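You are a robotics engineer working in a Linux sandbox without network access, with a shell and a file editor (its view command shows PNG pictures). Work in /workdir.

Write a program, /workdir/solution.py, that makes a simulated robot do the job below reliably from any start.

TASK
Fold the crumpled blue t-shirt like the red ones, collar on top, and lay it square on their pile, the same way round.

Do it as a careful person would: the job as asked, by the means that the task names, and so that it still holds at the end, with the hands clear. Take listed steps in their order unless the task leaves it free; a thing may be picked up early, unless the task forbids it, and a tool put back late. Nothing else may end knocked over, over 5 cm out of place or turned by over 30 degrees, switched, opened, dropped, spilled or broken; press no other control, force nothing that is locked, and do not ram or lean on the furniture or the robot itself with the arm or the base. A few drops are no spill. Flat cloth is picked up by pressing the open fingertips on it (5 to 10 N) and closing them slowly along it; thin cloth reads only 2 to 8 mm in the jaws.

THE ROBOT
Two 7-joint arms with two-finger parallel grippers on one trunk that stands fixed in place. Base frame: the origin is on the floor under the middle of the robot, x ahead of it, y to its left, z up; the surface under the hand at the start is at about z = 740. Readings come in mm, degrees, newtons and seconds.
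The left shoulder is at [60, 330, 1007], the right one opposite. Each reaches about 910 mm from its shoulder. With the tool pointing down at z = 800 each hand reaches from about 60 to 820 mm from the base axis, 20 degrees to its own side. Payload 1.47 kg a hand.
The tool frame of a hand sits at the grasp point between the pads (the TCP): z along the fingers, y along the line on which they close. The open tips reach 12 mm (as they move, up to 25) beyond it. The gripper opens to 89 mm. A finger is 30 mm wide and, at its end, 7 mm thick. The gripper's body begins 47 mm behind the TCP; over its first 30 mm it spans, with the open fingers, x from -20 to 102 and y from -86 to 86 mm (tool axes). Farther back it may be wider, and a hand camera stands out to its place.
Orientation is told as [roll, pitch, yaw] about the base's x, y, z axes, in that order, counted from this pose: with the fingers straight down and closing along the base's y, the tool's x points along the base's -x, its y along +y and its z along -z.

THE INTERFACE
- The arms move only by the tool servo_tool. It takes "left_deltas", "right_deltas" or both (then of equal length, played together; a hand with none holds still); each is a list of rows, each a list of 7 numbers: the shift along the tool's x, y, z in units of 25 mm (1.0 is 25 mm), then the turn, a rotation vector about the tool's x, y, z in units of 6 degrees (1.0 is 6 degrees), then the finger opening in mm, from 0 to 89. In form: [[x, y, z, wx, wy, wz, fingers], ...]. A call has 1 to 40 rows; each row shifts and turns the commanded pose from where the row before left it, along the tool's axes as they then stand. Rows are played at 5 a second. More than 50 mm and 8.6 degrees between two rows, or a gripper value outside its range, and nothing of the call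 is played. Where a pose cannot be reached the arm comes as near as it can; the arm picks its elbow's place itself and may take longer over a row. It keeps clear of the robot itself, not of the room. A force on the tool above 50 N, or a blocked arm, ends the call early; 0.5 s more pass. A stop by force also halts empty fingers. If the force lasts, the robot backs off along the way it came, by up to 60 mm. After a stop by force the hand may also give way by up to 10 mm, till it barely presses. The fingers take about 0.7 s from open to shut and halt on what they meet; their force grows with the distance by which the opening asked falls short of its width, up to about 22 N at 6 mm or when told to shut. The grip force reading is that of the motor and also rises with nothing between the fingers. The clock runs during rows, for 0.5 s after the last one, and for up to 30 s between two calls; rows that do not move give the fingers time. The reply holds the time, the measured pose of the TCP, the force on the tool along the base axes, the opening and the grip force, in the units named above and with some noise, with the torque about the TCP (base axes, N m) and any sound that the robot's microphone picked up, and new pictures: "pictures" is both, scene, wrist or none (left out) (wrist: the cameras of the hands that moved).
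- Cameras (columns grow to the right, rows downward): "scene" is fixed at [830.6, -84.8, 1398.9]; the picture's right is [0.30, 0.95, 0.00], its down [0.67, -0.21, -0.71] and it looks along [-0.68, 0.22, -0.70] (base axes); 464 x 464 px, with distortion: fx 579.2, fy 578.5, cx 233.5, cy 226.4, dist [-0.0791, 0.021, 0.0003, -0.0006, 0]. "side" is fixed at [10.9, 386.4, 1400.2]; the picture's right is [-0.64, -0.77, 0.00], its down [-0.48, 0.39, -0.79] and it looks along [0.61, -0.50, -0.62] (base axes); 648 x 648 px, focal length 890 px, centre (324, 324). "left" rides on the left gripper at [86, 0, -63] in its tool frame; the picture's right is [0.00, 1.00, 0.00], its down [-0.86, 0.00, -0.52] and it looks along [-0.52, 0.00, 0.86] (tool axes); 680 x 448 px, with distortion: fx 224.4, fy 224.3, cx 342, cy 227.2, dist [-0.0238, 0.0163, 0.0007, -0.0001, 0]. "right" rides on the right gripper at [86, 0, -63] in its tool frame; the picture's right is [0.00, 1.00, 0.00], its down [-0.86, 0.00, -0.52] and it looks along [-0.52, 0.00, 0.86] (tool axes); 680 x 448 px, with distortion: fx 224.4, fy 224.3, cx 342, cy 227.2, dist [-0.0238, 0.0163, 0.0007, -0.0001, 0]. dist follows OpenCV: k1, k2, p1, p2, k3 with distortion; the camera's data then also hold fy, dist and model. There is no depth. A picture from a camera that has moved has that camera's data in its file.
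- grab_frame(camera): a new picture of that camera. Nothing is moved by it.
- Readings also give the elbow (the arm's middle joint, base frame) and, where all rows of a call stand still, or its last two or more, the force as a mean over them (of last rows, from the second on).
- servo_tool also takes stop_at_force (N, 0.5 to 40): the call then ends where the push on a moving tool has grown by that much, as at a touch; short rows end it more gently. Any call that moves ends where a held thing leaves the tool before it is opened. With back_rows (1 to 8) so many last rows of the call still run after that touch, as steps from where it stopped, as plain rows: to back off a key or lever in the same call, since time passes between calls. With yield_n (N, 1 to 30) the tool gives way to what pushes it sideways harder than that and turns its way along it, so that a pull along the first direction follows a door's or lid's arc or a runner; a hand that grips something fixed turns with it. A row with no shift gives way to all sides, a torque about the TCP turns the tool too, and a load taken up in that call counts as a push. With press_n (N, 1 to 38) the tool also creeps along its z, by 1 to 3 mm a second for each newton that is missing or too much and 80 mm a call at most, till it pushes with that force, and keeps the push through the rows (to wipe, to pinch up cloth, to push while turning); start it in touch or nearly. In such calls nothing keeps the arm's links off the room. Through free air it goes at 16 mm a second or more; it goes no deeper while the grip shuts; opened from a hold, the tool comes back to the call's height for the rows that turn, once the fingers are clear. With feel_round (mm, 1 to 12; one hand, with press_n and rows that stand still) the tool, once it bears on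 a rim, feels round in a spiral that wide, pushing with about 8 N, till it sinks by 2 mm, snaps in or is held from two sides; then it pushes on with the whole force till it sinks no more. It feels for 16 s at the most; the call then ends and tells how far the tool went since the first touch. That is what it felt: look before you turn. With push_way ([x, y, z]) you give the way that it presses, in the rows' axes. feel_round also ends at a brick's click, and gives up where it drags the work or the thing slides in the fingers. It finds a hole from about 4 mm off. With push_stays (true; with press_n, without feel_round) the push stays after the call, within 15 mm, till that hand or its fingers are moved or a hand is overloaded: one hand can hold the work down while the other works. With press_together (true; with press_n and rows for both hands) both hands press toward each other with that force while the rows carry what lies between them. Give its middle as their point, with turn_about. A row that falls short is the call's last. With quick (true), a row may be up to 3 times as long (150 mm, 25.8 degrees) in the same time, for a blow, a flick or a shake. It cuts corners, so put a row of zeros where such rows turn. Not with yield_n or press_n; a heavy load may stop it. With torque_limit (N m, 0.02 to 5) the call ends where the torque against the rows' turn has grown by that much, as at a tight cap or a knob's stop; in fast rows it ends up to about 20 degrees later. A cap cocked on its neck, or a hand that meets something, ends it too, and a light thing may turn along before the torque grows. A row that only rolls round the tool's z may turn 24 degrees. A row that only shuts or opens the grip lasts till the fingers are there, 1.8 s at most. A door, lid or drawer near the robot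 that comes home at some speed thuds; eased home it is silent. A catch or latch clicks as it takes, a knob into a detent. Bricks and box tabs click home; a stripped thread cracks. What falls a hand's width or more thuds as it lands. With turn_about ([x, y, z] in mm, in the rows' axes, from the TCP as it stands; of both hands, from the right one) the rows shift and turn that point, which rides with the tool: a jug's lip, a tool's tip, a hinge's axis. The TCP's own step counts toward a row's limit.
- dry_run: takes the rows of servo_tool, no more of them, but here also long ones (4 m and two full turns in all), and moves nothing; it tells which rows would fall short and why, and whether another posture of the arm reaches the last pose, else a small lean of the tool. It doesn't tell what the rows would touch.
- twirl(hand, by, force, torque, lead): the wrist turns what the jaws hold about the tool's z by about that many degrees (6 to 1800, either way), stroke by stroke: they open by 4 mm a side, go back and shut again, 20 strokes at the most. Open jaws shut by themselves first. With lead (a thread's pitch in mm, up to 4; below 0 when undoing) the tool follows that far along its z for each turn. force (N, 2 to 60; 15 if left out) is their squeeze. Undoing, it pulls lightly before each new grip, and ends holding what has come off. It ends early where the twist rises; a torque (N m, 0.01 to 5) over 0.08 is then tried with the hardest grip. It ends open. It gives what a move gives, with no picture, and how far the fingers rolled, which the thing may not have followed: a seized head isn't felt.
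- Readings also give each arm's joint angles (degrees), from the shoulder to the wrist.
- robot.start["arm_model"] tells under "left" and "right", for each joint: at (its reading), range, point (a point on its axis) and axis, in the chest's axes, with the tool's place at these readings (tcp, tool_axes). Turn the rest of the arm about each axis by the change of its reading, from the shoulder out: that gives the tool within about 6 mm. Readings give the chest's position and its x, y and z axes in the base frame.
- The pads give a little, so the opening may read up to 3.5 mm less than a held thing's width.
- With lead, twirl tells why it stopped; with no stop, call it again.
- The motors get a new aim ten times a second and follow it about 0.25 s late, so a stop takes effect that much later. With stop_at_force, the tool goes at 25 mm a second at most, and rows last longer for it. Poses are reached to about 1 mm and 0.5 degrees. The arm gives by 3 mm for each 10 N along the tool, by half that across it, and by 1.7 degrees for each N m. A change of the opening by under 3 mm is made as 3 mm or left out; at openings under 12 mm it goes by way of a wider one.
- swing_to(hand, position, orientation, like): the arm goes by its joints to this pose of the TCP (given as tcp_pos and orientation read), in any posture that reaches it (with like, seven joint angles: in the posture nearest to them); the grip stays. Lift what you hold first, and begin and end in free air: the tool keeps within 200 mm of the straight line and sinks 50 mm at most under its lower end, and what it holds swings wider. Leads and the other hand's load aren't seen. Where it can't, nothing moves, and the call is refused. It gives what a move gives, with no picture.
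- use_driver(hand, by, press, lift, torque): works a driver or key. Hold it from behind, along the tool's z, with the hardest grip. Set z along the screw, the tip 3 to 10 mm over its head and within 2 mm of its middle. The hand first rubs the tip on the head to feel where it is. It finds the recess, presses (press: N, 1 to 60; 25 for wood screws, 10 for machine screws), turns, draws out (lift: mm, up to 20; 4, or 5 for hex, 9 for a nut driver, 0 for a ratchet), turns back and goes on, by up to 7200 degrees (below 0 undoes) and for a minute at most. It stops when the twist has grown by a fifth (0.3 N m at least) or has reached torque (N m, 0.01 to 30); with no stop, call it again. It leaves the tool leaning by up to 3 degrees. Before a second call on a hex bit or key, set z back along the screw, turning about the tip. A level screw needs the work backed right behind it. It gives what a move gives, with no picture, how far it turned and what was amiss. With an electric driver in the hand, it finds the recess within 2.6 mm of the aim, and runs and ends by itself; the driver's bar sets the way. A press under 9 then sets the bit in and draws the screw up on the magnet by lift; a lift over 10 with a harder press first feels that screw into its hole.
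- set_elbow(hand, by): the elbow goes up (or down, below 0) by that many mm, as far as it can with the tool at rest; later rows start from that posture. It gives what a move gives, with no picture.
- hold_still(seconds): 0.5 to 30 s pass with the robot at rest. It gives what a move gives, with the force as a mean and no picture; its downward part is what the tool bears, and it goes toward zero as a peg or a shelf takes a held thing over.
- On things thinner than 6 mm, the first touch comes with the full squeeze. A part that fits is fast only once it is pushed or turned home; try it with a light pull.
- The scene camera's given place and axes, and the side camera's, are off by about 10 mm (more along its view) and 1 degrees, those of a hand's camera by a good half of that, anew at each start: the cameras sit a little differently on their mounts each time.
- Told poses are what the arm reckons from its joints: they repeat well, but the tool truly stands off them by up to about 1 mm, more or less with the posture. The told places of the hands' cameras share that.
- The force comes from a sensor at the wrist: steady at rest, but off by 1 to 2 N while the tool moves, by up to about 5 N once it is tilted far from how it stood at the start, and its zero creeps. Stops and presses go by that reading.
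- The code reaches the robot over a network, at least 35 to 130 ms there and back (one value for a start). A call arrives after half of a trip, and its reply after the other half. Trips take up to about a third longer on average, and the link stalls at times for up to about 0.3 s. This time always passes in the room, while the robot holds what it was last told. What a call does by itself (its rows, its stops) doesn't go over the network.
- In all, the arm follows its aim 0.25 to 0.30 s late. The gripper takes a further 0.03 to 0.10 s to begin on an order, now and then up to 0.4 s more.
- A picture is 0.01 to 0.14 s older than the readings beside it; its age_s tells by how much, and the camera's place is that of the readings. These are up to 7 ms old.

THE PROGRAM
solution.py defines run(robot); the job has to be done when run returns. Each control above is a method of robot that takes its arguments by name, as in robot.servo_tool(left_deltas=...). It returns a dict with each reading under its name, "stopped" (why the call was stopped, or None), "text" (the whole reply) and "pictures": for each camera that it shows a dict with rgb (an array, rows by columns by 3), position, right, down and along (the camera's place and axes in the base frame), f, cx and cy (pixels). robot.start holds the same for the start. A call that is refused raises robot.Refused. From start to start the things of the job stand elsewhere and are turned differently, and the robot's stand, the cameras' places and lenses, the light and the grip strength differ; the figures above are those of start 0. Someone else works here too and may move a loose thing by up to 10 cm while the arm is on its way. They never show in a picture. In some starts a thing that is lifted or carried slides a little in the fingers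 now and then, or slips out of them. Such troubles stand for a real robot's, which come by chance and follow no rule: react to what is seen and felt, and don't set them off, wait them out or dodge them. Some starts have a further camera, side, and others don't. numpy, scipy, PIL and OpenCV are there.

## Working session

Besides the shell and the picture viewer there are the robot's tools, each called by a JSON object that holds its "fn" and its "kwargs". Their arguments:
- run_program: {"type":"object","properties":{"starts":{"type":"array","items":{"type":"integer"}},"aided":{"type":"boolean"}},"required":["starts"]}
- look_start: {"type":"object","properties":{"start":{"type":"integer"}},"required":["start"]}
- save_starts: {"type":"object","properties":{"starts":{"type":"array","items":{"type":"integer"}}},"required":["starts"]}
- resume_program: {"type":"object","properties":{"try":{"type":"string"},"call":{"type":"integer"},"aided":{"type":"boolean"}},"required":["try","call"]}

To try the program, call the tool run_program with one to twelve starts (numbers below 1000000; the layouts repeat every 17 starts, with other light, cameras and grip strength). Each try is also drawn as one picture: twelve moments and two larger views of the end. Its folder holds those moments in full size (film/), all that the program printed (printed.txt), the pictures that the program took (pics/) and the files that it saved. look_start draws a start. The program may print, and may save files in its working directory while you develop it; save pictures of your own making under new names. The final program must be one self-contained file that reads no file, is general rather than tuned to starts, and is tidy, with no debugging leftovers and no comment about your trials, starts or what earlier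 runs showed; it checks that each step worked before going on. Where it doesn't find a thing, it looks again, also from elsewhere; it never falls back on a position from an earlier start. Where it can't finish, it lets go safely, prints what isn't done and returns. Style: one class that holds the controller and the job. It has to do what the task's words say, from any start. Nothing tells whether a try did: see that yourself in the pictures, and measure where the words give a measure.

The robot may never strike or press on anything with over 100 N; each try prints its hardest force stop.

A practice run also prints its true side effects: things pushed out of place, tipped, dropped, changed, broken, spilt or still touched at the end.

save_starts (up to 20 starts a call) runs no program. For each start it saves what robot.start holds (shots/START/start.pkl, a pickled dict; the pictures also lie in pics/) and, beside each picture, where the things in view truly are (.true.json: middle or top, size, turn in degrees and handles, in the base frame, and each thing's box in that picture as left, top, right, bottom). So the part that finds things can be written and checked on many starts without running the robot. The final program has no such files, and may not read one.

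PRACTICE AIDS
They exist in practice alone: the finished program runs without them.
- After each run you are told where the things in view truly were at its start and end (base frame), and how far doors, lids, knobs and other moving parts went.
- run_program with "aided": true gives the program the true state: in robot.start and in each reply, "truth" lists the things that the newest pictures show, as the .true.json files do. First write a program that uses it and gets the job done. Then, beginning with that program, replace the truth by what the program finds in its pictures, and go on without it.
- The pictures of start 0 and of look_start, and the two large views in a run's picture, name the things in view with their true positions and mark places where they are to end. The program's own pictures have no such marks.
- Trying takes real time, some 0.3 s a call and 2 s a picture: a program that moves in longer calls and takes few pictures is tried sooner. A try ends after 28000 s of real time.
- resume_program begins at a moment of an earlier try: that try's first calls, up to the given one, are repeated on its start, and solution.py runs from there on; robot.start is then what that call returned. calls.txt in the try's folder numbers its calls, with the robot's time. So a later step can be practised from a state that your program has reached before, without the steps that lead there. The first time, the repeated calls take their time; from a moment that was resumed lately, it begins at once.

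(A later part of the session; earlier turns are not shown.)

```bash
cd /workdir && ls && wc -l src/* && cat mk.sh && cat src/a_head.py src/b_ctrl.py
```

```text
e1.py
e2.py
e3.py
e4.py
e5.py
e6.py
e7.py
e8.py
e9.py
final.py
lib.py
m.py
mk.sh
mock.py
mont.py
orth.py
pics
runs
shots
solution.py
src
start0
t1.py
t2.py
t3.py
t4.py
t5.py
t6.py
t7.py
v
v1.py
   99 src/a_head.py
  215 src/b_ctrl.py
  164 src/c_see.py
  206 src/d_spread.py
   73 src/dev.py
  155 src/e_fold.py
  912 total
#!/bin/bash
cd /workdir; cat src/[a-e]_*.py > final.py; cat final.py src/dev.py $1 > solution.py
"""Spread out a crumpled t-shirt, fold it like those on the pile and lay it on top of them.

Lengths are in mm and angles in degrees, in the base frame. A pose is the array
[x, y, z, heading, lean_x, lean_y, opening]: the point between the fingertips, the way
in which the hand's camera stands out, the way and angle by which the wrist leans from
upright, and the opening of the fingers.
"""
from types import SimpleNamespace

import cv2
import numpy as np
from scipy import ndimage
from scipy.optimize import least_squares, minimize
from scipy.spatial.transform import Rotation

SIDE = {'left': 1, 'right': -1}
OTHER = {'left': 'right', 'right': 'left'}
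SHOULDER = {hand: np.array([60.0, 330.0 * side, 1007.0]) for hand, side in SIDE.items()}
TABLE = 740.0
TIP = 24.5                  # the nearly shut fingertips lie this far beyond the TCP
REACH = 632.0               # greatest span from the shoulder to the wrist
CAMERA = np.array([86.0, 0.0, -63.0])
FINGER_MARKS = np.array([[14, -48.8, 12], [-14.8, -44.7, 12], [14, 48.8, 12], [-14.8, 44.7, 12]])

FAST = dict(step=110, turn=22, quick=True)
STEADY = dict(step=44, turn=8)
GENTLE = dict(step=32, turn=8)

CELL = 2.0                  # plan views: columns run along x, rows along y
CORNER = np.array([100.0, -1100.0])
GRID = CORNER + CELL * np.stack(np.meshgrid(np.arange(500), np.arange(1000)), -1)

# Half the outline of the flat shirt: (from the hem toward the collar, from the middle outward).
HALF_OUTLINE = [(0, 157), (252, 157), (252, 195), (330, 228), (392, 145), (432, 49), (424, 0)]
OUTLINE = np.array(HALF_OUTLINE + [(v, -u) for v, u in HALF_OUTLINE[-2::-1]], float)
LENGTH = 432.0


def unit(vector):
    return np.asarray(vector, float) / np.linalg.norm(vector)


def way(angle):
    return np.array([np.cos(np.radians(angle)), np.sin(np.radians(angle))])


def angle_of(vector):
    return np.degrees(np.arctan2(vector[1], vector[0]))


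def left_of(vector):
    return np.array([-vector[1], vector[0]])


def wrap(angle, turn=360):
    return (angle + turn / 2) % turn - turn / 2


def tool_frame(pose):
    """The TCP and the tool's axes (as columns) at a pose."""
    turn = Rotation.from_rotvec([-pose[5], pose[4], 0], degrees=True)
    axes = (turn * Rotation.from_euler('z', pose[3], degrees=True)).as_matrix() * [1, -1, -1]
    return pose[:3] - TIP * axes[:, 2], axes


def project(picture, points):
    """Pixels of base-frame points; (-9, -9) for those far outside the picture."""
    ray = (points - picture['position']) @ np.array([picture[k] for k in ('right', 'down', 'along')]).T
    x, y = (ray[..., k] / np.maximum(ray[..., 2], 1.0) for k in (0, 1))
    k1, k2, p1, p2, k3 = picture.get('dist', (0, 0, 0, 0, 0))
    r2 = x * x + y * y
    gain = 1 + r2 * (k1 + r2 * (k2 + r2 * k3))
    column = picture['cx'] + picture['f'] * (x * gain + 2 * p1 * x * y + p2 * (r2 + 2 * x * x))
    row = picture['cy'] + picture.get('fy', picture['f']) * (y * gain + 2 * p2 * x * y + p1 * (r2 + 2 * y * y))
    return np.where((r2 < 4)[..., None], np.stack([column, row], -1), -9.0)


def remounted(picture, error):
    """The picture with its camera shifted and turned by error, given in the camera's axes."""
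    axes = np.array([picture[k] for k in ('right', 'down', 'along')]).T
    right, down, along = (axes @ Rotation.from_rotvec(error[3:], degrees=True).as_matrix()).T
    return dict(picture, position=picture['position'] + axes @ error[:3], right=right, down=down, along=along)


def largest_patch(mask):
    labels, count = ndimage.label(mask)
    return labels == 1 + np.argmax(np.bincount(labels.ravel())[1:]) if count else mask


def area(mask):
    return mask.sum() * CELL ** 2


def mask_at(mask, points):
    """The values of a plan view's mask at points of the table."""
    cells = np.moveaxis((points - CORNER) / CELL, -1, 0)[::-1]
    return ndimage.map_coordinates(mask.astype(np.float32), cells, order=1) > 0.5


class ShirtFolder:
    """Drives both arms and does the job."""

    def __init__(self, robot):
        self.robot = robot
        self.now = robot.start
        self.aim = {hand: self.measured(hand, 89.0) for hand in SIDE}
        self.mount = {hand: np.zeros(6) for hand in SIDE}
        self.pile = None
        self.table_edge = None
        self.free_side = 1      # side of the pile on which the work is done; 1 is the left
        self.middle = 0.0       # y of the working place beside the pile
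        self.collar_x = None    # x of the collar when the shirt lies ready to be folded

    # ------------------------------------------------------------------ moving

    def measured(self, hand, opening):
        """The pose that the newest readings tell."""
        tcp = np.array(self.now[hand + '_tcp_pos'], float)
        axes = Rotation.from_euler('xyz', self.now[hand + '_orientation'], degrees=True).as_matrix() * [-1, 1, -1]
        back = -axes[:, 2]
        lean = back[:2] / max(np.linalg.norm(back[:2]), 1e-9) * np.degrees(np.arccos(np.clip(back[2], -1, 1)))
        heading = angle_of(Rotation.from_rotvec([lean[1], -lean[0], 0], degrees=True).apply(axes[:, 0]))
        wound = angle_of(tcp - SHOULDER[hand]) + SIDE[hand] * self.now[hand + '_joint angles'][6]
        return np.r_[tcp + TIP * axes[:, 2], wound + wrap(heading - wound), lean, opening]

    def force(self, hand):
        return np.array(self.now[hand + '_wrist_force'], float)

    def holds(self, hand):
        return self.aim[hand][6] == 0 and 1.8 < self.now[hand + '_gripper_width'] < 30

    @staticmethod
    def in_reach(hand, pose):
        tcp, axes = tool_frame(pose)
        wrist = tcp - 247 * axes[:, 2] - SHOULDER[hand]
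        along = wrist @ axes[:, 2]
        return np.hypot(along, np.sqrt(max(wrist @ wrist - along ** 2, 0)) - 76) < REACH

    @staticmethod
    def pose(point, height, heading, lean=(0, 0), opening=0):
        """The pose whose lowest fingertip corner is at that height over the table."""
        pose = np.r_[point, TABLE + height, heading, lean, opening].astype(float)
        pose[2] += 14 * abs(tool_frame(pose)[1][2, 0])
        return pose

    def reaching(self, hand, point, height, heading, lean=(0, 0), opening=0):
        """Like pose, with the wrist leaning toward its shoulder as far as the reach asks."""
        home = unit(SHOULDER[hand][:2] - point)
        for extra in range(0, 80, 2):
            pose = self.pose(point, height, heading, lean + extra * home, opening)
            if self.in_reach(hand, pose) or np.linalg.norm(pose[4:6]) > (66 if height < 150 else 80):
                break
        return pose

    def shifted(self, hand, shift, opening=None):
        """The hand's pose after a shift, leaning as far as the reach then asks."""
        pose = self.aim[hand]
        height = pose[2] - self.pose(pose[:2], 0, pose[3], pose[4:6])[2]
        return self.reaching(hand, pose[:2] + shift[:2], height + shift[2], pose[3], pose[4:6],
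                             pose[6] if opening is None else opening)

    def play(self, tracks, pressing=False, **options):
        """Play one pose a row. True if every row ran."""
        for first in range(0, len(next(iter(tracks.values()))), 40):
            rows = {}
            for hand, track in tracks.items():
                rows[hand + '_deltas'] = []
                tcp, axes = tool_frame(self.aim[hand])
                for pose in track[first:first + 40]:
                    next_tcp, next_axes = tool_frame(pose)
                    turn = Rotation.from_matrix(axes.T @ next_axes).as_rotvec(degrees=True)
                    rows[hand + '_deltas'].append(np.r_[(next_tcp - tcp) @ axes / 25, turn / 6, pose[6]].tolist())
                    tcp, axes = next_tcp, next_axes
            self.now = self.robot.servo_tool(**rows, **options)
            for hand, track in tracks.items():
                told = track[first:first + 40][-1]
                off = self.measured(hand, told[6]) - told
                if self.now['stopped'] or np.abs(off).max() > (15 if pressing else 4):
                    self.aim[hand] = told + off
                else:
                    self.aim[hand] = told if pressing else told + 0.6 * off
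            if self.now['stopped']:
                return False
        return True

    def go(self, ways, step, turn, **options):
        """Move through waypoints, the hands in step with each other."""
        count = max(len(poses) for poses in ways.values())
        ways = {hand: np.array([self.aim[hand]] + poses + poses[-1:] * (count - len(poses)))
                for hand, poses in ways.items()}
        tracks = {hand: [] for hand in ways}
        for k in range(count):
            legs = [poses[k + 1] - poses[k] for poses in ways.values()]
            rows = max(max(np.linalg.norm(leg[:3]) / step, np.linalg.norm(leg[3:6]) / turn) for leg in legs)
            rows = max(1, int(np.ceil(rows)))
            for hand, poses in ways.items():
                part = np.linspace(poses[k], poses[k + 1], rows + 1)[1:]
                part[:, 6] = poses[k + 1][6]
                tracks[hand] += list(part)
        return self.play(tracks, **options)

    def clear_of_table(self, hand, height=130):
        return self.shifted(hand, [0, 0, max(0, TABLE + height - self.aim[hand][2])])

    def parked(self, hand):
        return self.reaching(hand, np.array([400, self.middle + 370 * SIDE[hand]]), 260, 0, opening=89)

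    def view_pose(self, hand, point):
        """The pose from which the hand's camera has about 600 mm of table round the point in view."""
        for extra in range(40):
            tilt = 14 + min(extra, 12)
            camera = np.r_[point[0] + 12 - 11 * (tilt - 14), point[1], TABLE + 530]
            camera += 12 * max(0, extra - 12) * unit(SHOULDER[hand] - camera)
            pose = np.array([0, 0, 0, 0, -tilt, 0, 89.0])
            tcp, axes = tool_frame(pose)
            pose[:3] = camera - tcp - axes @ CAMERA
            if self.in_reach(hand, pose):
                break
        return pose

    # ------------------------------------------------------------------ gripping

    def grip_posture(self, hand, spot, roll):
        """Heading and lean with which the fingers close across the spot's edge, the outer one lowest.

        The hand tilts about its closing line where the spot is far; if that is not
        enough, the closing line gives way.
        """
        near = angle_of(spot.edge - SHOULDER[hand][:2]) if spot.heading is None else spot.heading
        square = near + wrap(angle_of(spot.out) + 90 - near, 180)
        options = [(abs(swing - spot.swing) + 0.7 * (tilt - spot.tilt) + 0.6 * more, swing, tilt, more)
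                   for swing in range(-70, 71, 10) for tilt in range(spot.tilt, 57, 4) for more in (0, 8, 16)]
        for _, swing, tilt, more in sorted(options):
            across = left_of(way(square + swing))
            lean = -tilt * way(square + swing) + min(roll + more, 24) * across * np.sign(across @ spot.out)
            if self.in_reach(hand, self.pose(spot.edge + (22 - spot.depth) * spot.out, 0, square + swing, lean)):
                return square + swing, lean
        return None

    def find_edge(self, hand, spot, within=25):
        """The spot's edge as the hand's newest picture shows it; None if it isn't there any more."""
        steps = np.arange(-within - 20.0, within + 21)
        points = spot.edge + steps[:, None, None] * spot.out + np.linspace(-12, 12, 13)[:, None] * left_of(spot.out)
        blue = self.colours(self.now['pictures'][hand], hand, points, spot.thick).blue
        inside = np.nonzero(blue.sum(1) >= 3)[0]
        if len(inside) == 0 or abs(steps[inside[-1]]) > within:
            return None
        return spot.edge + steps[inside[-1]] * spot.out

    def pinch(self, spots, width=48, soft=False):
        """Take the cloth by its edge, one spot for each hand. True if every hand holds it.

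        The inner finger pins the cloth at the spot's depth while the outer one slides in
        along the table and turns the edge up.
        """
        postures = {hand: self.grip_posture(hand, spot, np.degrees(spot.thick / width)) for hand, spot in spots.items()}
        if any(posture is None for posture in postures.values()):
            return False

        def at(hand, opening, height):
            spot, (heading, lean) = spots[hand], postures[hand]
            axes = tool_frame(self.pose(spot.edge, 0, heading, lean))[1]
            outward = axes[:, 1] * np.sign(axes[:2, 1] @ spot.out)
            point = spot.edge - spot.depth * spot.out + outward[:2] * opening / 2
            point = point + axes[:2, 0] * np.clip(56 * axes[2, 0], -14, 14)
            return self.pose(point, height + abs(outward[2]) * opening / 2, heading, lean, opening)

        ways = {}
        for hand in SIDE:
            if hand in spots:
                hover = at(hand, width, 75)
                beside = hover + [0, 70 * SIDE[hand] * (len(spots) - 1), 70, 0, 0, 0, 0]
                ways[hand] = [self.clear_of_table(hand), beside, hover]
            elif np.linalg.norm(self.aim[hand][:3] - self.parked(hand)[:3]) > 30:
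                ways[hand] = [self.clear_of_table(hand), self.parked(hand)]
        self.go(ways, **FAST, pictures='wrist')
        for hand, spot in spots.items():
            edge = self.find_edge(hand, spot)
            if edge is None or np.linalg.norm(self.aim[hand][:3] - ways[hand][-1][:3]) > 20:
                return False
            spot.edge = edge

        idle = {hand: self.force(hand)[2] for hand in spots}
        low = {hand: -1.5 for hand in spots}
        tracks = {hand: [at(hand, width, height) for height in (50, 24, 8, 1, -1.5, -1.5)] for hand in spots}
        for _ in range(5):
            if not self.play(tracks, pressing=True):
                return False
            light = [hand for hand in spots if self.force(hand)[2] - idle[hand] < 3]
            if not light:
                break
            for hand in light:
                low[hand] -= 1.2
            tracks = {hand: [at(hand, width, low[hand])] for hand in spots}
        shares = np.r_[np.linspace(1, 0, 8 if soft else 5), 0]
        tracks = {hand: [np.r_[at(hand, width * ahead, low[hand] + (1 - ahead) ** 2 * spot.ease)[:6], width * share]
                         for share, ahead in zip(shares, np.r_[shares[1:], 0])] for hand, spot in spots.items()}
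        done = self.play(tracks, pressing=True, **(dict(press_n=8) if soft else {}))
        if soft:
            self.aim.update({hand: self.measured(hand, 0) - [0, 0, 2, 0, 0, 0, 0] for hand in spots})
        return done and all(self.holds(hand) for hand in spots)

    def let_go(self):
        """Open the fingers that are shut and take the hands up."""
        ways = {hand: [self.shifted(hand, [0, 0, 2], 40), self.shifted(hand, [0, 0, 6], 40),
                       self.shifted(hand, [0, 0, 70], 40)] for hand in SIDE if self.aim[hand][6] == 0}
        if ways:
            self.go(ways, **STEADY)

    @staticmethod
    def spot(edge, out, depth=26, thick=3, heading=None, swing=0, tilt=0, ease=1):
        """A place to grip: a point of the edge, the way out from the cloth, and the posture wished for."""
        return SimpleNamespace(edge=edge, out=unit(out), depth=depth, thick=thick, heading=heading, swing=swing, tilt=tilt, ease=ease)
```

```bash
cd /workdir && cat src/c_see.py
```

```text
    # ------------------------------------------------------------------ seeing

    def calibrate(self, hand, picture):
        """Find how the camera sits on its mount from where it sees the open fingertips."""
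        zoom, origin = 4, np.array([int(picture['cx']) - 190, int(picture['cy']) + 15])
        crop = picture['rgb'][origin[1]:origin[1] + 130, origin[0]:origin[0] + 380].max(2).astype(np.float32)
        light = cv2.resize(crop, None, fx=zoom, fy=zoom, interpolation=cv2.INTER_CUBIC)
        black = np.percentile(light, 8)
        darker = light < (ndimage.maximum_filter(light, 6 * zoom + 1) + black) / 2
        marks = []
        for side in (-1, 1):
            finger = largest_patch((light < black + 22) & (side * (np.arange(380 * zoom) - 190 * zoom) > 0))
            rows, columns = np.nonzero(finger | darker & ndimage.maximum_filter(finger, 3 * zoom + 1))
            if len(rows) == 0:
                return False
            end = rows < rows.min() + 65 * zoom
            inmost = (side * columns[end]).min()
            marks += [(columns[rows < rows.min() + 2 * zoom].mean(), rows.min()),
                      (side * inmost, rows[end & (side * columns < inmost + 1.5 * zoom)].mean())]
        marks = (np.array(marks) + 0.5) / zoom - 0.5 + origin
        tcp, axes = tool_frame(self.measured(hand, 89))
        weight = np.array([[1.5, 2.5], [2.5, 0.75]] * 2)
        fit = least_squares(lambda error: np.r_[
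            ((project(remounted(picture, error), tcp + FINGER_MARKS @ axes.T) - marks) * weight).ravel(),
            error / [4, 4, 8, 0.6, 0.6, 0.6]], np.zeros(6))
        if fit.cost < 20:
            self.mount[hand] = fit.x
        return fit.cost < 20

    def colours(self, picture, hand, points, height):
        """What colour the picture shows at points that lie that high over the table."""
        rgb = cv2.GaussianBlur(picture['rgb'], (3, 3), 0).astype(np.float32)
        pale = rgb[::4, ::4].reshape(-1, 3)
        pale = pale[(pale.max(1) > 60) & (pale.min(1) > 0.66 * pale.max(1))]
        if len(pale):
            rgb *= 150 / np.median(pale, 0)
        points = np.concatenate([points, np.full(points.shape[:2] + (1,), TABLE + height)], -1)
        pixels = project(remounted(picture, self.mount[hand]), points).astype(np.float32)
        r, g, b = np.moveaxis(cv2.remap(rgb, pixels, None, cv2.INTER_LINEAR), -1, 0)
        bright = np.maximum(np.maximum(r, g), b)
        return SimpleNamespace(
            blue=(b - r > 0.22 * (b + r + 20)) & (b > 1.05 * g),
            red=(r - g > 0.22 * (r + g + 20)) & (r > 1.9 * b),
            yellow=(g - b > 0.42 * (g + b + 20)) & (r > g) & (g > 0.66 * r),
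            bare=(bright > 75) & (np.minimum(np.minimum(r, g), b) > 0.78 * bright),
            seen=bright > 0)

    def shirt_in(self, picture, hand, height=4):
        """The blue shirt in plan view, or None."""
        plan = self.colours(picture, hand, GRID, height)
        mask = largest_patch(ndimage.binary_opening(plan.blue))
        if area(mask) < 8000:
            return None
        yellow = plan.yellow & ndimage.maximum_filter(mask, 21)
        mask |= ndimage.binary_closing(mask | yellow, iterations=3) & ndimage.maximum_filter(yellow, 9)
        mask = largest_patch(ndimage.binary_fill_holes(mask))
        rim = cv2.findContours(mask.astype(np.uint8), cv2.RETR_EXTERNAL, cv2.CHAIN_APPROX_NONE)[0][0]
        return SimpleNamespace(mask=mask, rim=CORNER + CELL * rim[:, 0], centre=GRID[mask].mean(0),
                               face_up=area(yellow) > 120,
                               whole=not (ndimage.binary_dilation(mask, iterations=3) & ~plan.seen).any())

    def picture_of(self, point):
        """A picture from above by the nearer hand, with the other one out of the way."""
        hand = 'left' if point[1] > 0 else 'right'
        self.go({each: [self.clear_of_table(each), self.view_pose(each, point) if each == hand else self.parked(each)]
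                 for each in SIDE}, **FAST)
        return hand, self.robot.grab_frame(camera=hand)['pictures'][hand]

    def look(self, point, height=4):
        """Look down on the shirt, which is thought to be near the point."""
        guesses = [point + shift for shift in ((0, 0), (0, 300), (0, -300), (-150, 0), (150, 0))]
        for attempt in range(5):
            point = guesses.pop(0)
            hand, picture = self.picture_of(point)
            shirt = self.shirt_in(picture, hand, height)
            if shirt is not None:
                middle = (shirt.rim.min(0) + shirt.rim.max(0)) / 2
                if attempt > 1 or shirt.whole and np.abs(middle - point).max() < 130:
                    return shirt
                guesses.insert(0, middle)
        raise RuntimeError('the blue shirt is not to be seen')

    def print_in(self, picture, hand):
        """Place, turn and size of the yellow print on the pile, or None."""
        plan = self.colours(picture, hand, GRID, 41)
        mask = largest_patch(plan.yellow & ndimage.binary_fill_holes(plan.red | ~plan.seen)
                             & ndimage.maximum_filter(plan.red, 21))
        mask = ndimage.binary_fill_holes(mask)
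        if not 2000 < area(mask) < 5000:
            return None
        (xx, xy), (_, yy) = np.cov(GRID[mask].T)
        return SimpleNamespace(centre=GRID[mask].mean(0), angle=angle_of([xx - yy, 2 * xy]) / 2, area=area(mask))

    def pile_in(self, picture, hand):
        """The pile of red shirts: its middle, the way its collar points and its print, or None."""
        mark = self.print_in(picture, hand)
        if mark is None:
            return None
        plan = self.colours(picture, hand, GRID, 34)
        near = np.linalg.norm(GRID - mark.centre, axis=-1) < 230
        mask = largest_patch(ndimage.binary_opening(ndimage.binary_fill_holes(plan.red & near), iterations=4))
        if not 30000 < area(mask) < 52000:
            return None
        centre, size, turn = cv2.minAreaRect(GRID[mask].astype(np.float32))
        collar = angle_of(np.array(centre) - mark.centre)
        return SimpleNamespace(centre=np.array(centre), angle=collar + wrap(turn - collar, 90), mark=mark,
                               length=max(size), width=min(size))

    def edge_in(self, picture, hand, y):
        """x of the table's near edge, or None."""
        xs = np.arange(self.pile.centre[0] + 100, 60, -2.0)
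        points = np.stack(np.meshgrid(xs, y + np.arange(-150.0, 151, 10)), -1)
        plan = self.colours(picture, hand, points, 0)
        off = ~(plan.bare | plan.blue) & plan.seen
        beyond = np.nonzero(ndimage.minimum_filter1d(off.mean(0), 9, origin=-4) > 0.7)[0]
        return xs[beyond[0]] if len(beyond) else None

    @staticmethod
    def match_outline(shirt):
        """Lay the flat shirt's outline over what is seen: overlap (0 to 1), hem middle, way to the collar."""
        points = GRID[::3, ::3][shirt.mask[::3, ::3]]
        pattern = np.zeros((480, 480), np.uint8)
        cv2.fillPoly(pattern, [np.round(OUTLINE + [20, 240]).astype(np.int32)], 1)
        smooth = cv2.GaussianBlur(pattern.astype(np.float32), (0, 0), 4)
        middle = np.argwhere(pattern)[:, 1].mean() - 20

        def miss(guess):
            along = way(guess[2])
            local = (points - guess[:2]) @ np.array([left_of(along), along]).T + [240, 20]
            both = ndimage.map_coordinates(smooth, local.T, order=1).sum() * (3 * CELL) ** 2
            return -both / (pattern.sum() + area(shirt.mask) - both)

        guesses = sorted((np.r_[shirt.centre - middle * way(turn), turn] for turn in range(0, 360, 12)), key=miss)
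        best = min((minimize(miss, guess, method='Nelder-Mead', options=dict(
            initial_simplex=guess + np.vstack([np.zeros(3), np.diag([20, 20, 5])]), xatol=0.5, fatol=1e-3))
            for guess in guesses[:6]), key=lambda result: result.fun)
        return SimpleNamespace(overlap=-best.fun, hem=best.x[:2], along=way(best.x[2]))

    @staticmethod
    def profile(shirt, origin, along):
        """The shirt's edges in a frame with v from origin along that way and u to the left of it.

        sides(a, b) gives the two outermost u for each v from a to b, ends(a, b) the two
        outermost v for each u from a to b; they are nan where there is no cloth.
        """
        v, u = np.meshgrid(np.arange(-150.0, 600), np.arange(-320.0, 321))
        cloth = mask_at(shirt.mask, origin + v[..., None] * along + u[..., None] * left_of(along))

        def extremes(values, axis, first):
            table = np.array([np.where(cloth, values, 1e4).min(axis), np.where(cloth, values, -1e4).max(axis)])
            table[:, ~cloth.any(axis)] = np.nan
            return lambda a, b: table[:, int(a) - first:int(b) - first + 1]

        return SimpleNamespace(sides=extremes(u, 0, -150), ends=extremes(v, 1, -320),
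                               at=lambda v, u: origin + v * along + u * left_of(along))

    @staticmethod
    def extreme(shirt, out):
        """The point of the shirt that lies farthest out that way."""
        depth = shirt.rim @ out
        front = shirt.rim[depth > depth.max() - 5]
        front = front[np.linalg.norm(front - shirt.rim[depth.argmax()], axis=1) < 45].mean(0)
        return front + (depth.max() - front @ out) * out
```

```bash
cd /workdir && cat src/d_spread.py
```

```text
    # ------------------------------------------------------------------ spreading out

    def survey(self):
        """Set up the cameras, find the pile and choose the working place. Gives where the shirt is."""
        pictures = self.now['pictures']
        uncalibrated = [hand for hand in SIDE if not self.calibrate(hand, pictures[hand])]
        shirts = [self.shirt_in(pictures[hand], hand, 20) for hand in SIDE]
        shirts = [shirt for shirt in shirts if shirt is not None]
        start = min(shirts, key=lambda shirt: area(shirt.mask)).centre if shirts else np.array([520.0, 0.0])
        self.middle = start[1]
        hand, picture = self.find_pile([start + shift for shift in ((-60, -380), (-60, -700), (-60, 380), (-60, 0))])
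        for each in uncalibrated:
            self.calibrate(each, self.robot.grab_frame(camera=each)['pictures'][each])
        x, y = self.pile.centre
        self.free_side = 1 if start[1] > y else -1
        self.middle = y + self.free_side * np.clip(-self.free_side * y, 372, 540)
        self.table_edge = self.edge_in(picture, hand, y + 300 * self.free_side) or x - 130
        self.collar_x = max(self.table_edge + 30, 295)
        return start

    def find_pile(self, guesses):
        """Look down on the pile at the guessed places in turn. Gives the picture that shows it."""
        for attempt in range(len(guesses) + 1):
            point = guesses.pop(0)
            hand, picture = self.picture_of(point)
            pile = self.pile_in(picture, hand)
            if pile is not None and (attempt > 1 or np.linalg.norm(pile.centre - point) < 170):
                self.pile = pile
                return hand, picture
            if pile is not None:
                guesses.insert(0, pile.centre)
            elif not guesses:
                break
        raise RuntimeError('the pile of red shirts is not to be seen')

    def line(self):
        """Middle, bearing and length of the line from the right fingertips to the left ones."""
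        left, right = self.aim['left'][:2], self.aim['right'][:2]
        return (left + right) / 2, 90 + wrap(angle_of(left - right) - 90), np.linalg.norm(left - right)

    def abreast(self, stations, span, twist=None):
        """Waypoints for both hands, span apart, at stations of (middle, bearing of their line, height).

        With twist the hands turn along with their line; without it they face away from their shoulders.
        """
        ways = {hand: [] for hand in SIDE}
        for middle, bearing, height in stations:
            for hand, side in SIDE.items():
                point = middle + side * span / 2 * way(bearing)
                heading = angle_of(point - SHOULDER[hand][:2]) if twist is None else bearing - 90 + side * twist
                ways[hand].append(self.reaching(hand, point, height, heading))
        return ways

    def carry(self, ways, pace=STEADY, **options):
        """Move what is held. True if every hand got there and still holds it."""
        return self.go(ways, **pace, **options) and all(self.holds(hand) for hand in ways)

    def lift(self, middle, bearing, height, twist=None):
        """Lift the cloth in both hands to that place, a little slack between them."""
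        start, turn, span = self.line()
        count = 2 + int(abs(bearing - turn) // 30)
        stations = [(start + (middle - start) * k / count, turn + (bearing - turn) * k / count,
                     120 + (height - 120) * k / count) for k in range(1, count + 1)]
        ways = self.abreast(stations, max(0.88 * span, min(span, 170)), twist)
        return self.carry({hand: [self.shifted(hand, np.r_[0.06 * (start - self.aim[hand][:2]), 90])] + ways[hand]
                           for hand in SIDE})

    def stretch(self, most):
        """Draw the hands apart till the cloth between them is just taut."""
        _, bearing, span = self.line()
        apart = np.r_[way(bearing), 0]
        for _ in range(3):
            before = (self.force('right') - self.force('left')) @ apart / 2
            if self.go({hand: [self.shifted(hand, side * (most - span) / 2 * apart)] for hand, side in SIDE.items()},
                       step=5, turn=8, stop_at_force=1.8):
                break
            span = self.line()[2]
            if span > most - 10 or (self.force('right') - self.force('left')) @ apart / 2 - before > 0.7:
                break
            if not all(self.holds(hand) for hand in SIDE):
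                break
        return all(self.holds(hand) for hand in SIDE)

    def put_down(self):
        """After a grip was lost: trail what still hangs from a hand over the working place."""
        holding = [hand for hand in SIDE if self.holds(hand)]
        if holding and self.aim[holding[0]][2] > TABLE + 40:
            hand = holding[0]
            other = next(each for each in SIDE if each != hand)
            self.go({other: [self.shifted(other, [0, 0, 0], 60)] * 2 + [self.clear_of_table(other, 260)]}, **STEADY)
            points = [np.array([self.collar_x + x, self.middle]) for x in (330, 300, 30)]
            self.go({other: [self.parked(other)], hand: [self.clear_of_table(hand, 400)]}, **STEADY)
            self.go({hand: [self.reaching(hand, point, height, angle_of(point - SHOULDER[hand][:2]))
                            for point, height in zip(points, (440, 380, 25))]}, **STEADY)
        self.let_go()

    def lay_by_tips(self, spots, across):
        """Hang the shirt from two of its tips and trail it out on the table.

        Laid across, its trailing corners end one behind the other, so that either hand can
        take either one. Gives the way in which they trail, or None.
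        """
        high = np.array([self.collar_x + 190, self.middle])
        if not (self.pinch(spots) and self.lift(high, np.clip(self.line()[1], 70, 110), 480) and self.stretch(520)):
            return self.put_down()
        span = self.line()[2] - 16
        across = across and span < 340
        if across:
            side = self.free_side
            x = max(self.table_edge + 85, 350) + span / 2
            y = side * max(side * self.pile.centre[1] + 215, 30)
            stations = [((high + [x, y - 60 * side]) / 2, 90 + 40 * side, 490)]
            stations += [(np.array([x, y + on * side]), 90 + turn * side, height)
                         for on, turn, height in ((-60, 80, 490), (40, 80, 420), (160, 78, 280), (280, 66, 140))]
        else:
            stations = [(np.array([self.collar_x + x, self.middle]), 90, height)
                        for x, height in ((340, 470), (250, 390), (130, 260), (20, 140))]
        if not self.carry(self.abreast(stations, span)):
            return self.put_down()
        self.let_go()
        return np.array([0.0, -self.free_side] if across else [1.0, 0.0])

    def lay_by_hem(self, spots):
        """Hang the shirt from its hem and draw it out flat, the hem away from the robot."""
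        def station(x, height):
            return np.array([self.collar_x + x, self.middle]), 90, height

        if not (self.pinch(spots) and self.lift(*station(70, 470), twist=TW) and self.stretch(330)):
            return self.put_down()
        span = min(self.line()[2] - 6, 282)
        ways = self.abreast([station(*each) for each in HEM_PATH], span, TW)
        last = self.abreast([station(LENGTH - 30, 12)], span, -45)
        if not self.carry({hand: ways[hand] + last[hand] for hand in SIDE}):
            return self.put_down()
        self.go({hand: [self.shifted(hand, [out, out * side, up], 30) for out, up in ((0, 0), (3, 0), (22, 0), (34, 70))]
                 for hand, side in SIDE.items()}, **GENTLE)

    def hem_spots(self, shirt, hem_way, face_up):
        """Spots at the hem's corners, shared out so that the shirt will be laid face down; or None."""
        spots = {}
        for hand, side in SIDE.items():
            out = unit(hem_way + side * (-1 if face_up else 1) * left_of(hem_way))
            spots[hand] = self.spot(self.extreme(shirt, out), out, depth=28)
        line = spots['left'].edge - spots['right'].edge
        bearing = 90 + wrap(angle_of(line) - 90)
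        if not (170 < np.linalg.norm(line) < 360 and -20 < bearing < 200):
            return None
        for hand, side in SIDE.items():
            spots[hand].heading = bearing - 90 - 45 * side
        return spots

    def share_out(self, first, second):
        """Give each hand the spot that lies more to its side."""
        cost = [np.linalg.norm(a.edge - SHOULDER['left'][:2]) ** 2 + np.linalg.norm(b.edge - SHOULDER['right'][:2]) ** 2
                for a, b in ((first, second), (second, first))]
        return dict(zip(SIDE, (first, second) if cost[0] < cost[1] else (second, first)))

    def tip_spots(self, shirt, far_apart):
        """Spots at two tips of the shirt: its two ends, or neighbours about a hem's width apart."""
        hull = cv2.approxPolyDP(cv2.convexHull(shirt.rim.astype(np.float32)), 4 if far_apart else 22, True)[:, 0]
        if far_apart or len(hull) < 3:
            pair = max(((a, b) for a in hull for b in hull), key=lambda pair: np.linalg.norm(pair[0] - pair[1]))
        else:
            pair = min(zip(hull, np.roll(hull, 1, 0)), key=lambda pair: abs(np.linalg.norm(pair[0] - pair[1]) - 310))
        outs = [unit(tip - shirt.centre) for tip in pair]
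        near = [SimpleNamespace(rim=shirt.rim[np.linalg.norm(shirt.rim - tip, axis=1) < 40]) for tip in pair]
        return self.share_out(*(self.spot(self.extreme(part, out), out) for part, out in zip(near, outs)))

    def lies_ready(self, shirt, slack):
        """Whether the shirt lies flat, face down and square to the robot, to within slack."""
        fit = self.match_outline(shirt)
        if shirt.face_up or fit.overlap < 0.84 or fit.along[0] > -0.98 or abs(fit.hem[1] - self.middle) > 70:
            return False
        edges = self.profile(shirt, *self.fold_axis(shirt, fit))
        shortfalls = [300 - np.diff(edges.sides(30, 200), axis=0).min(), 422 - np.nanmax(edges.ends(-80, 80)),
                      np.abs(edges.ends(-130, 130)[0]).max() - 12, 188 - np.nanmax(np.abs(edges.sides(250, 340)), 1).min()]
        return np.max(shortfalls) < slack

    def spread(self, point):
        """Get the shirt flat and face down with its collar toward the robot. Gives it as it then lies."""
        hem_way, across, hem_lays, fresh = None, True, 0, True
        for _ in range(12):
            shirt = self.look(point)
            if hem_way is None and self.lies_ready(shirt, 5 * max(hem_lays, 1)):
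                return shirt
            fit = self.match_outline(shirt)
            if fit.overlap > 0.72 and hem_way is None and fresh:
                hem_way = -fit.along
            spots = None if hem_way is None else self.hem_spots(shirt, hem_way, shirt.face_up)
            if spots:
                hem_way = self.lay_by_hem(spots)
                hem_lays, fresh = hem_lays + 1, False
            elif fit.overlap > 0.72:
                edges = self.profile(shirt, fit.hem, fit.along)
                hem_way = self.lay_by_tips(self.share_out(*(
                    self.spot(edges.at(np.nanmax(edges.ends(u - 10, u + 10)), u), fit.along) for u in (-115, 115))),
                    shirt.face_up or fit.along[0] > 0)
                fresh = True
            else:
                bundle = area(shirt.mask) < 60000
                hem_way = self.lay_by_tips(self.tip_spots(shirt, bundle), across and bundle)
                across, fresh = across and not bundle, True
            sideways = hem_way is not None and hem_way[0] == 0
            point = np.array([self.collar_x + 200, self.line()[0][1] - 100 * self.free_side if sideways else self.middle])
        raise RuntimeError('the shirt could not be spread out')
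```

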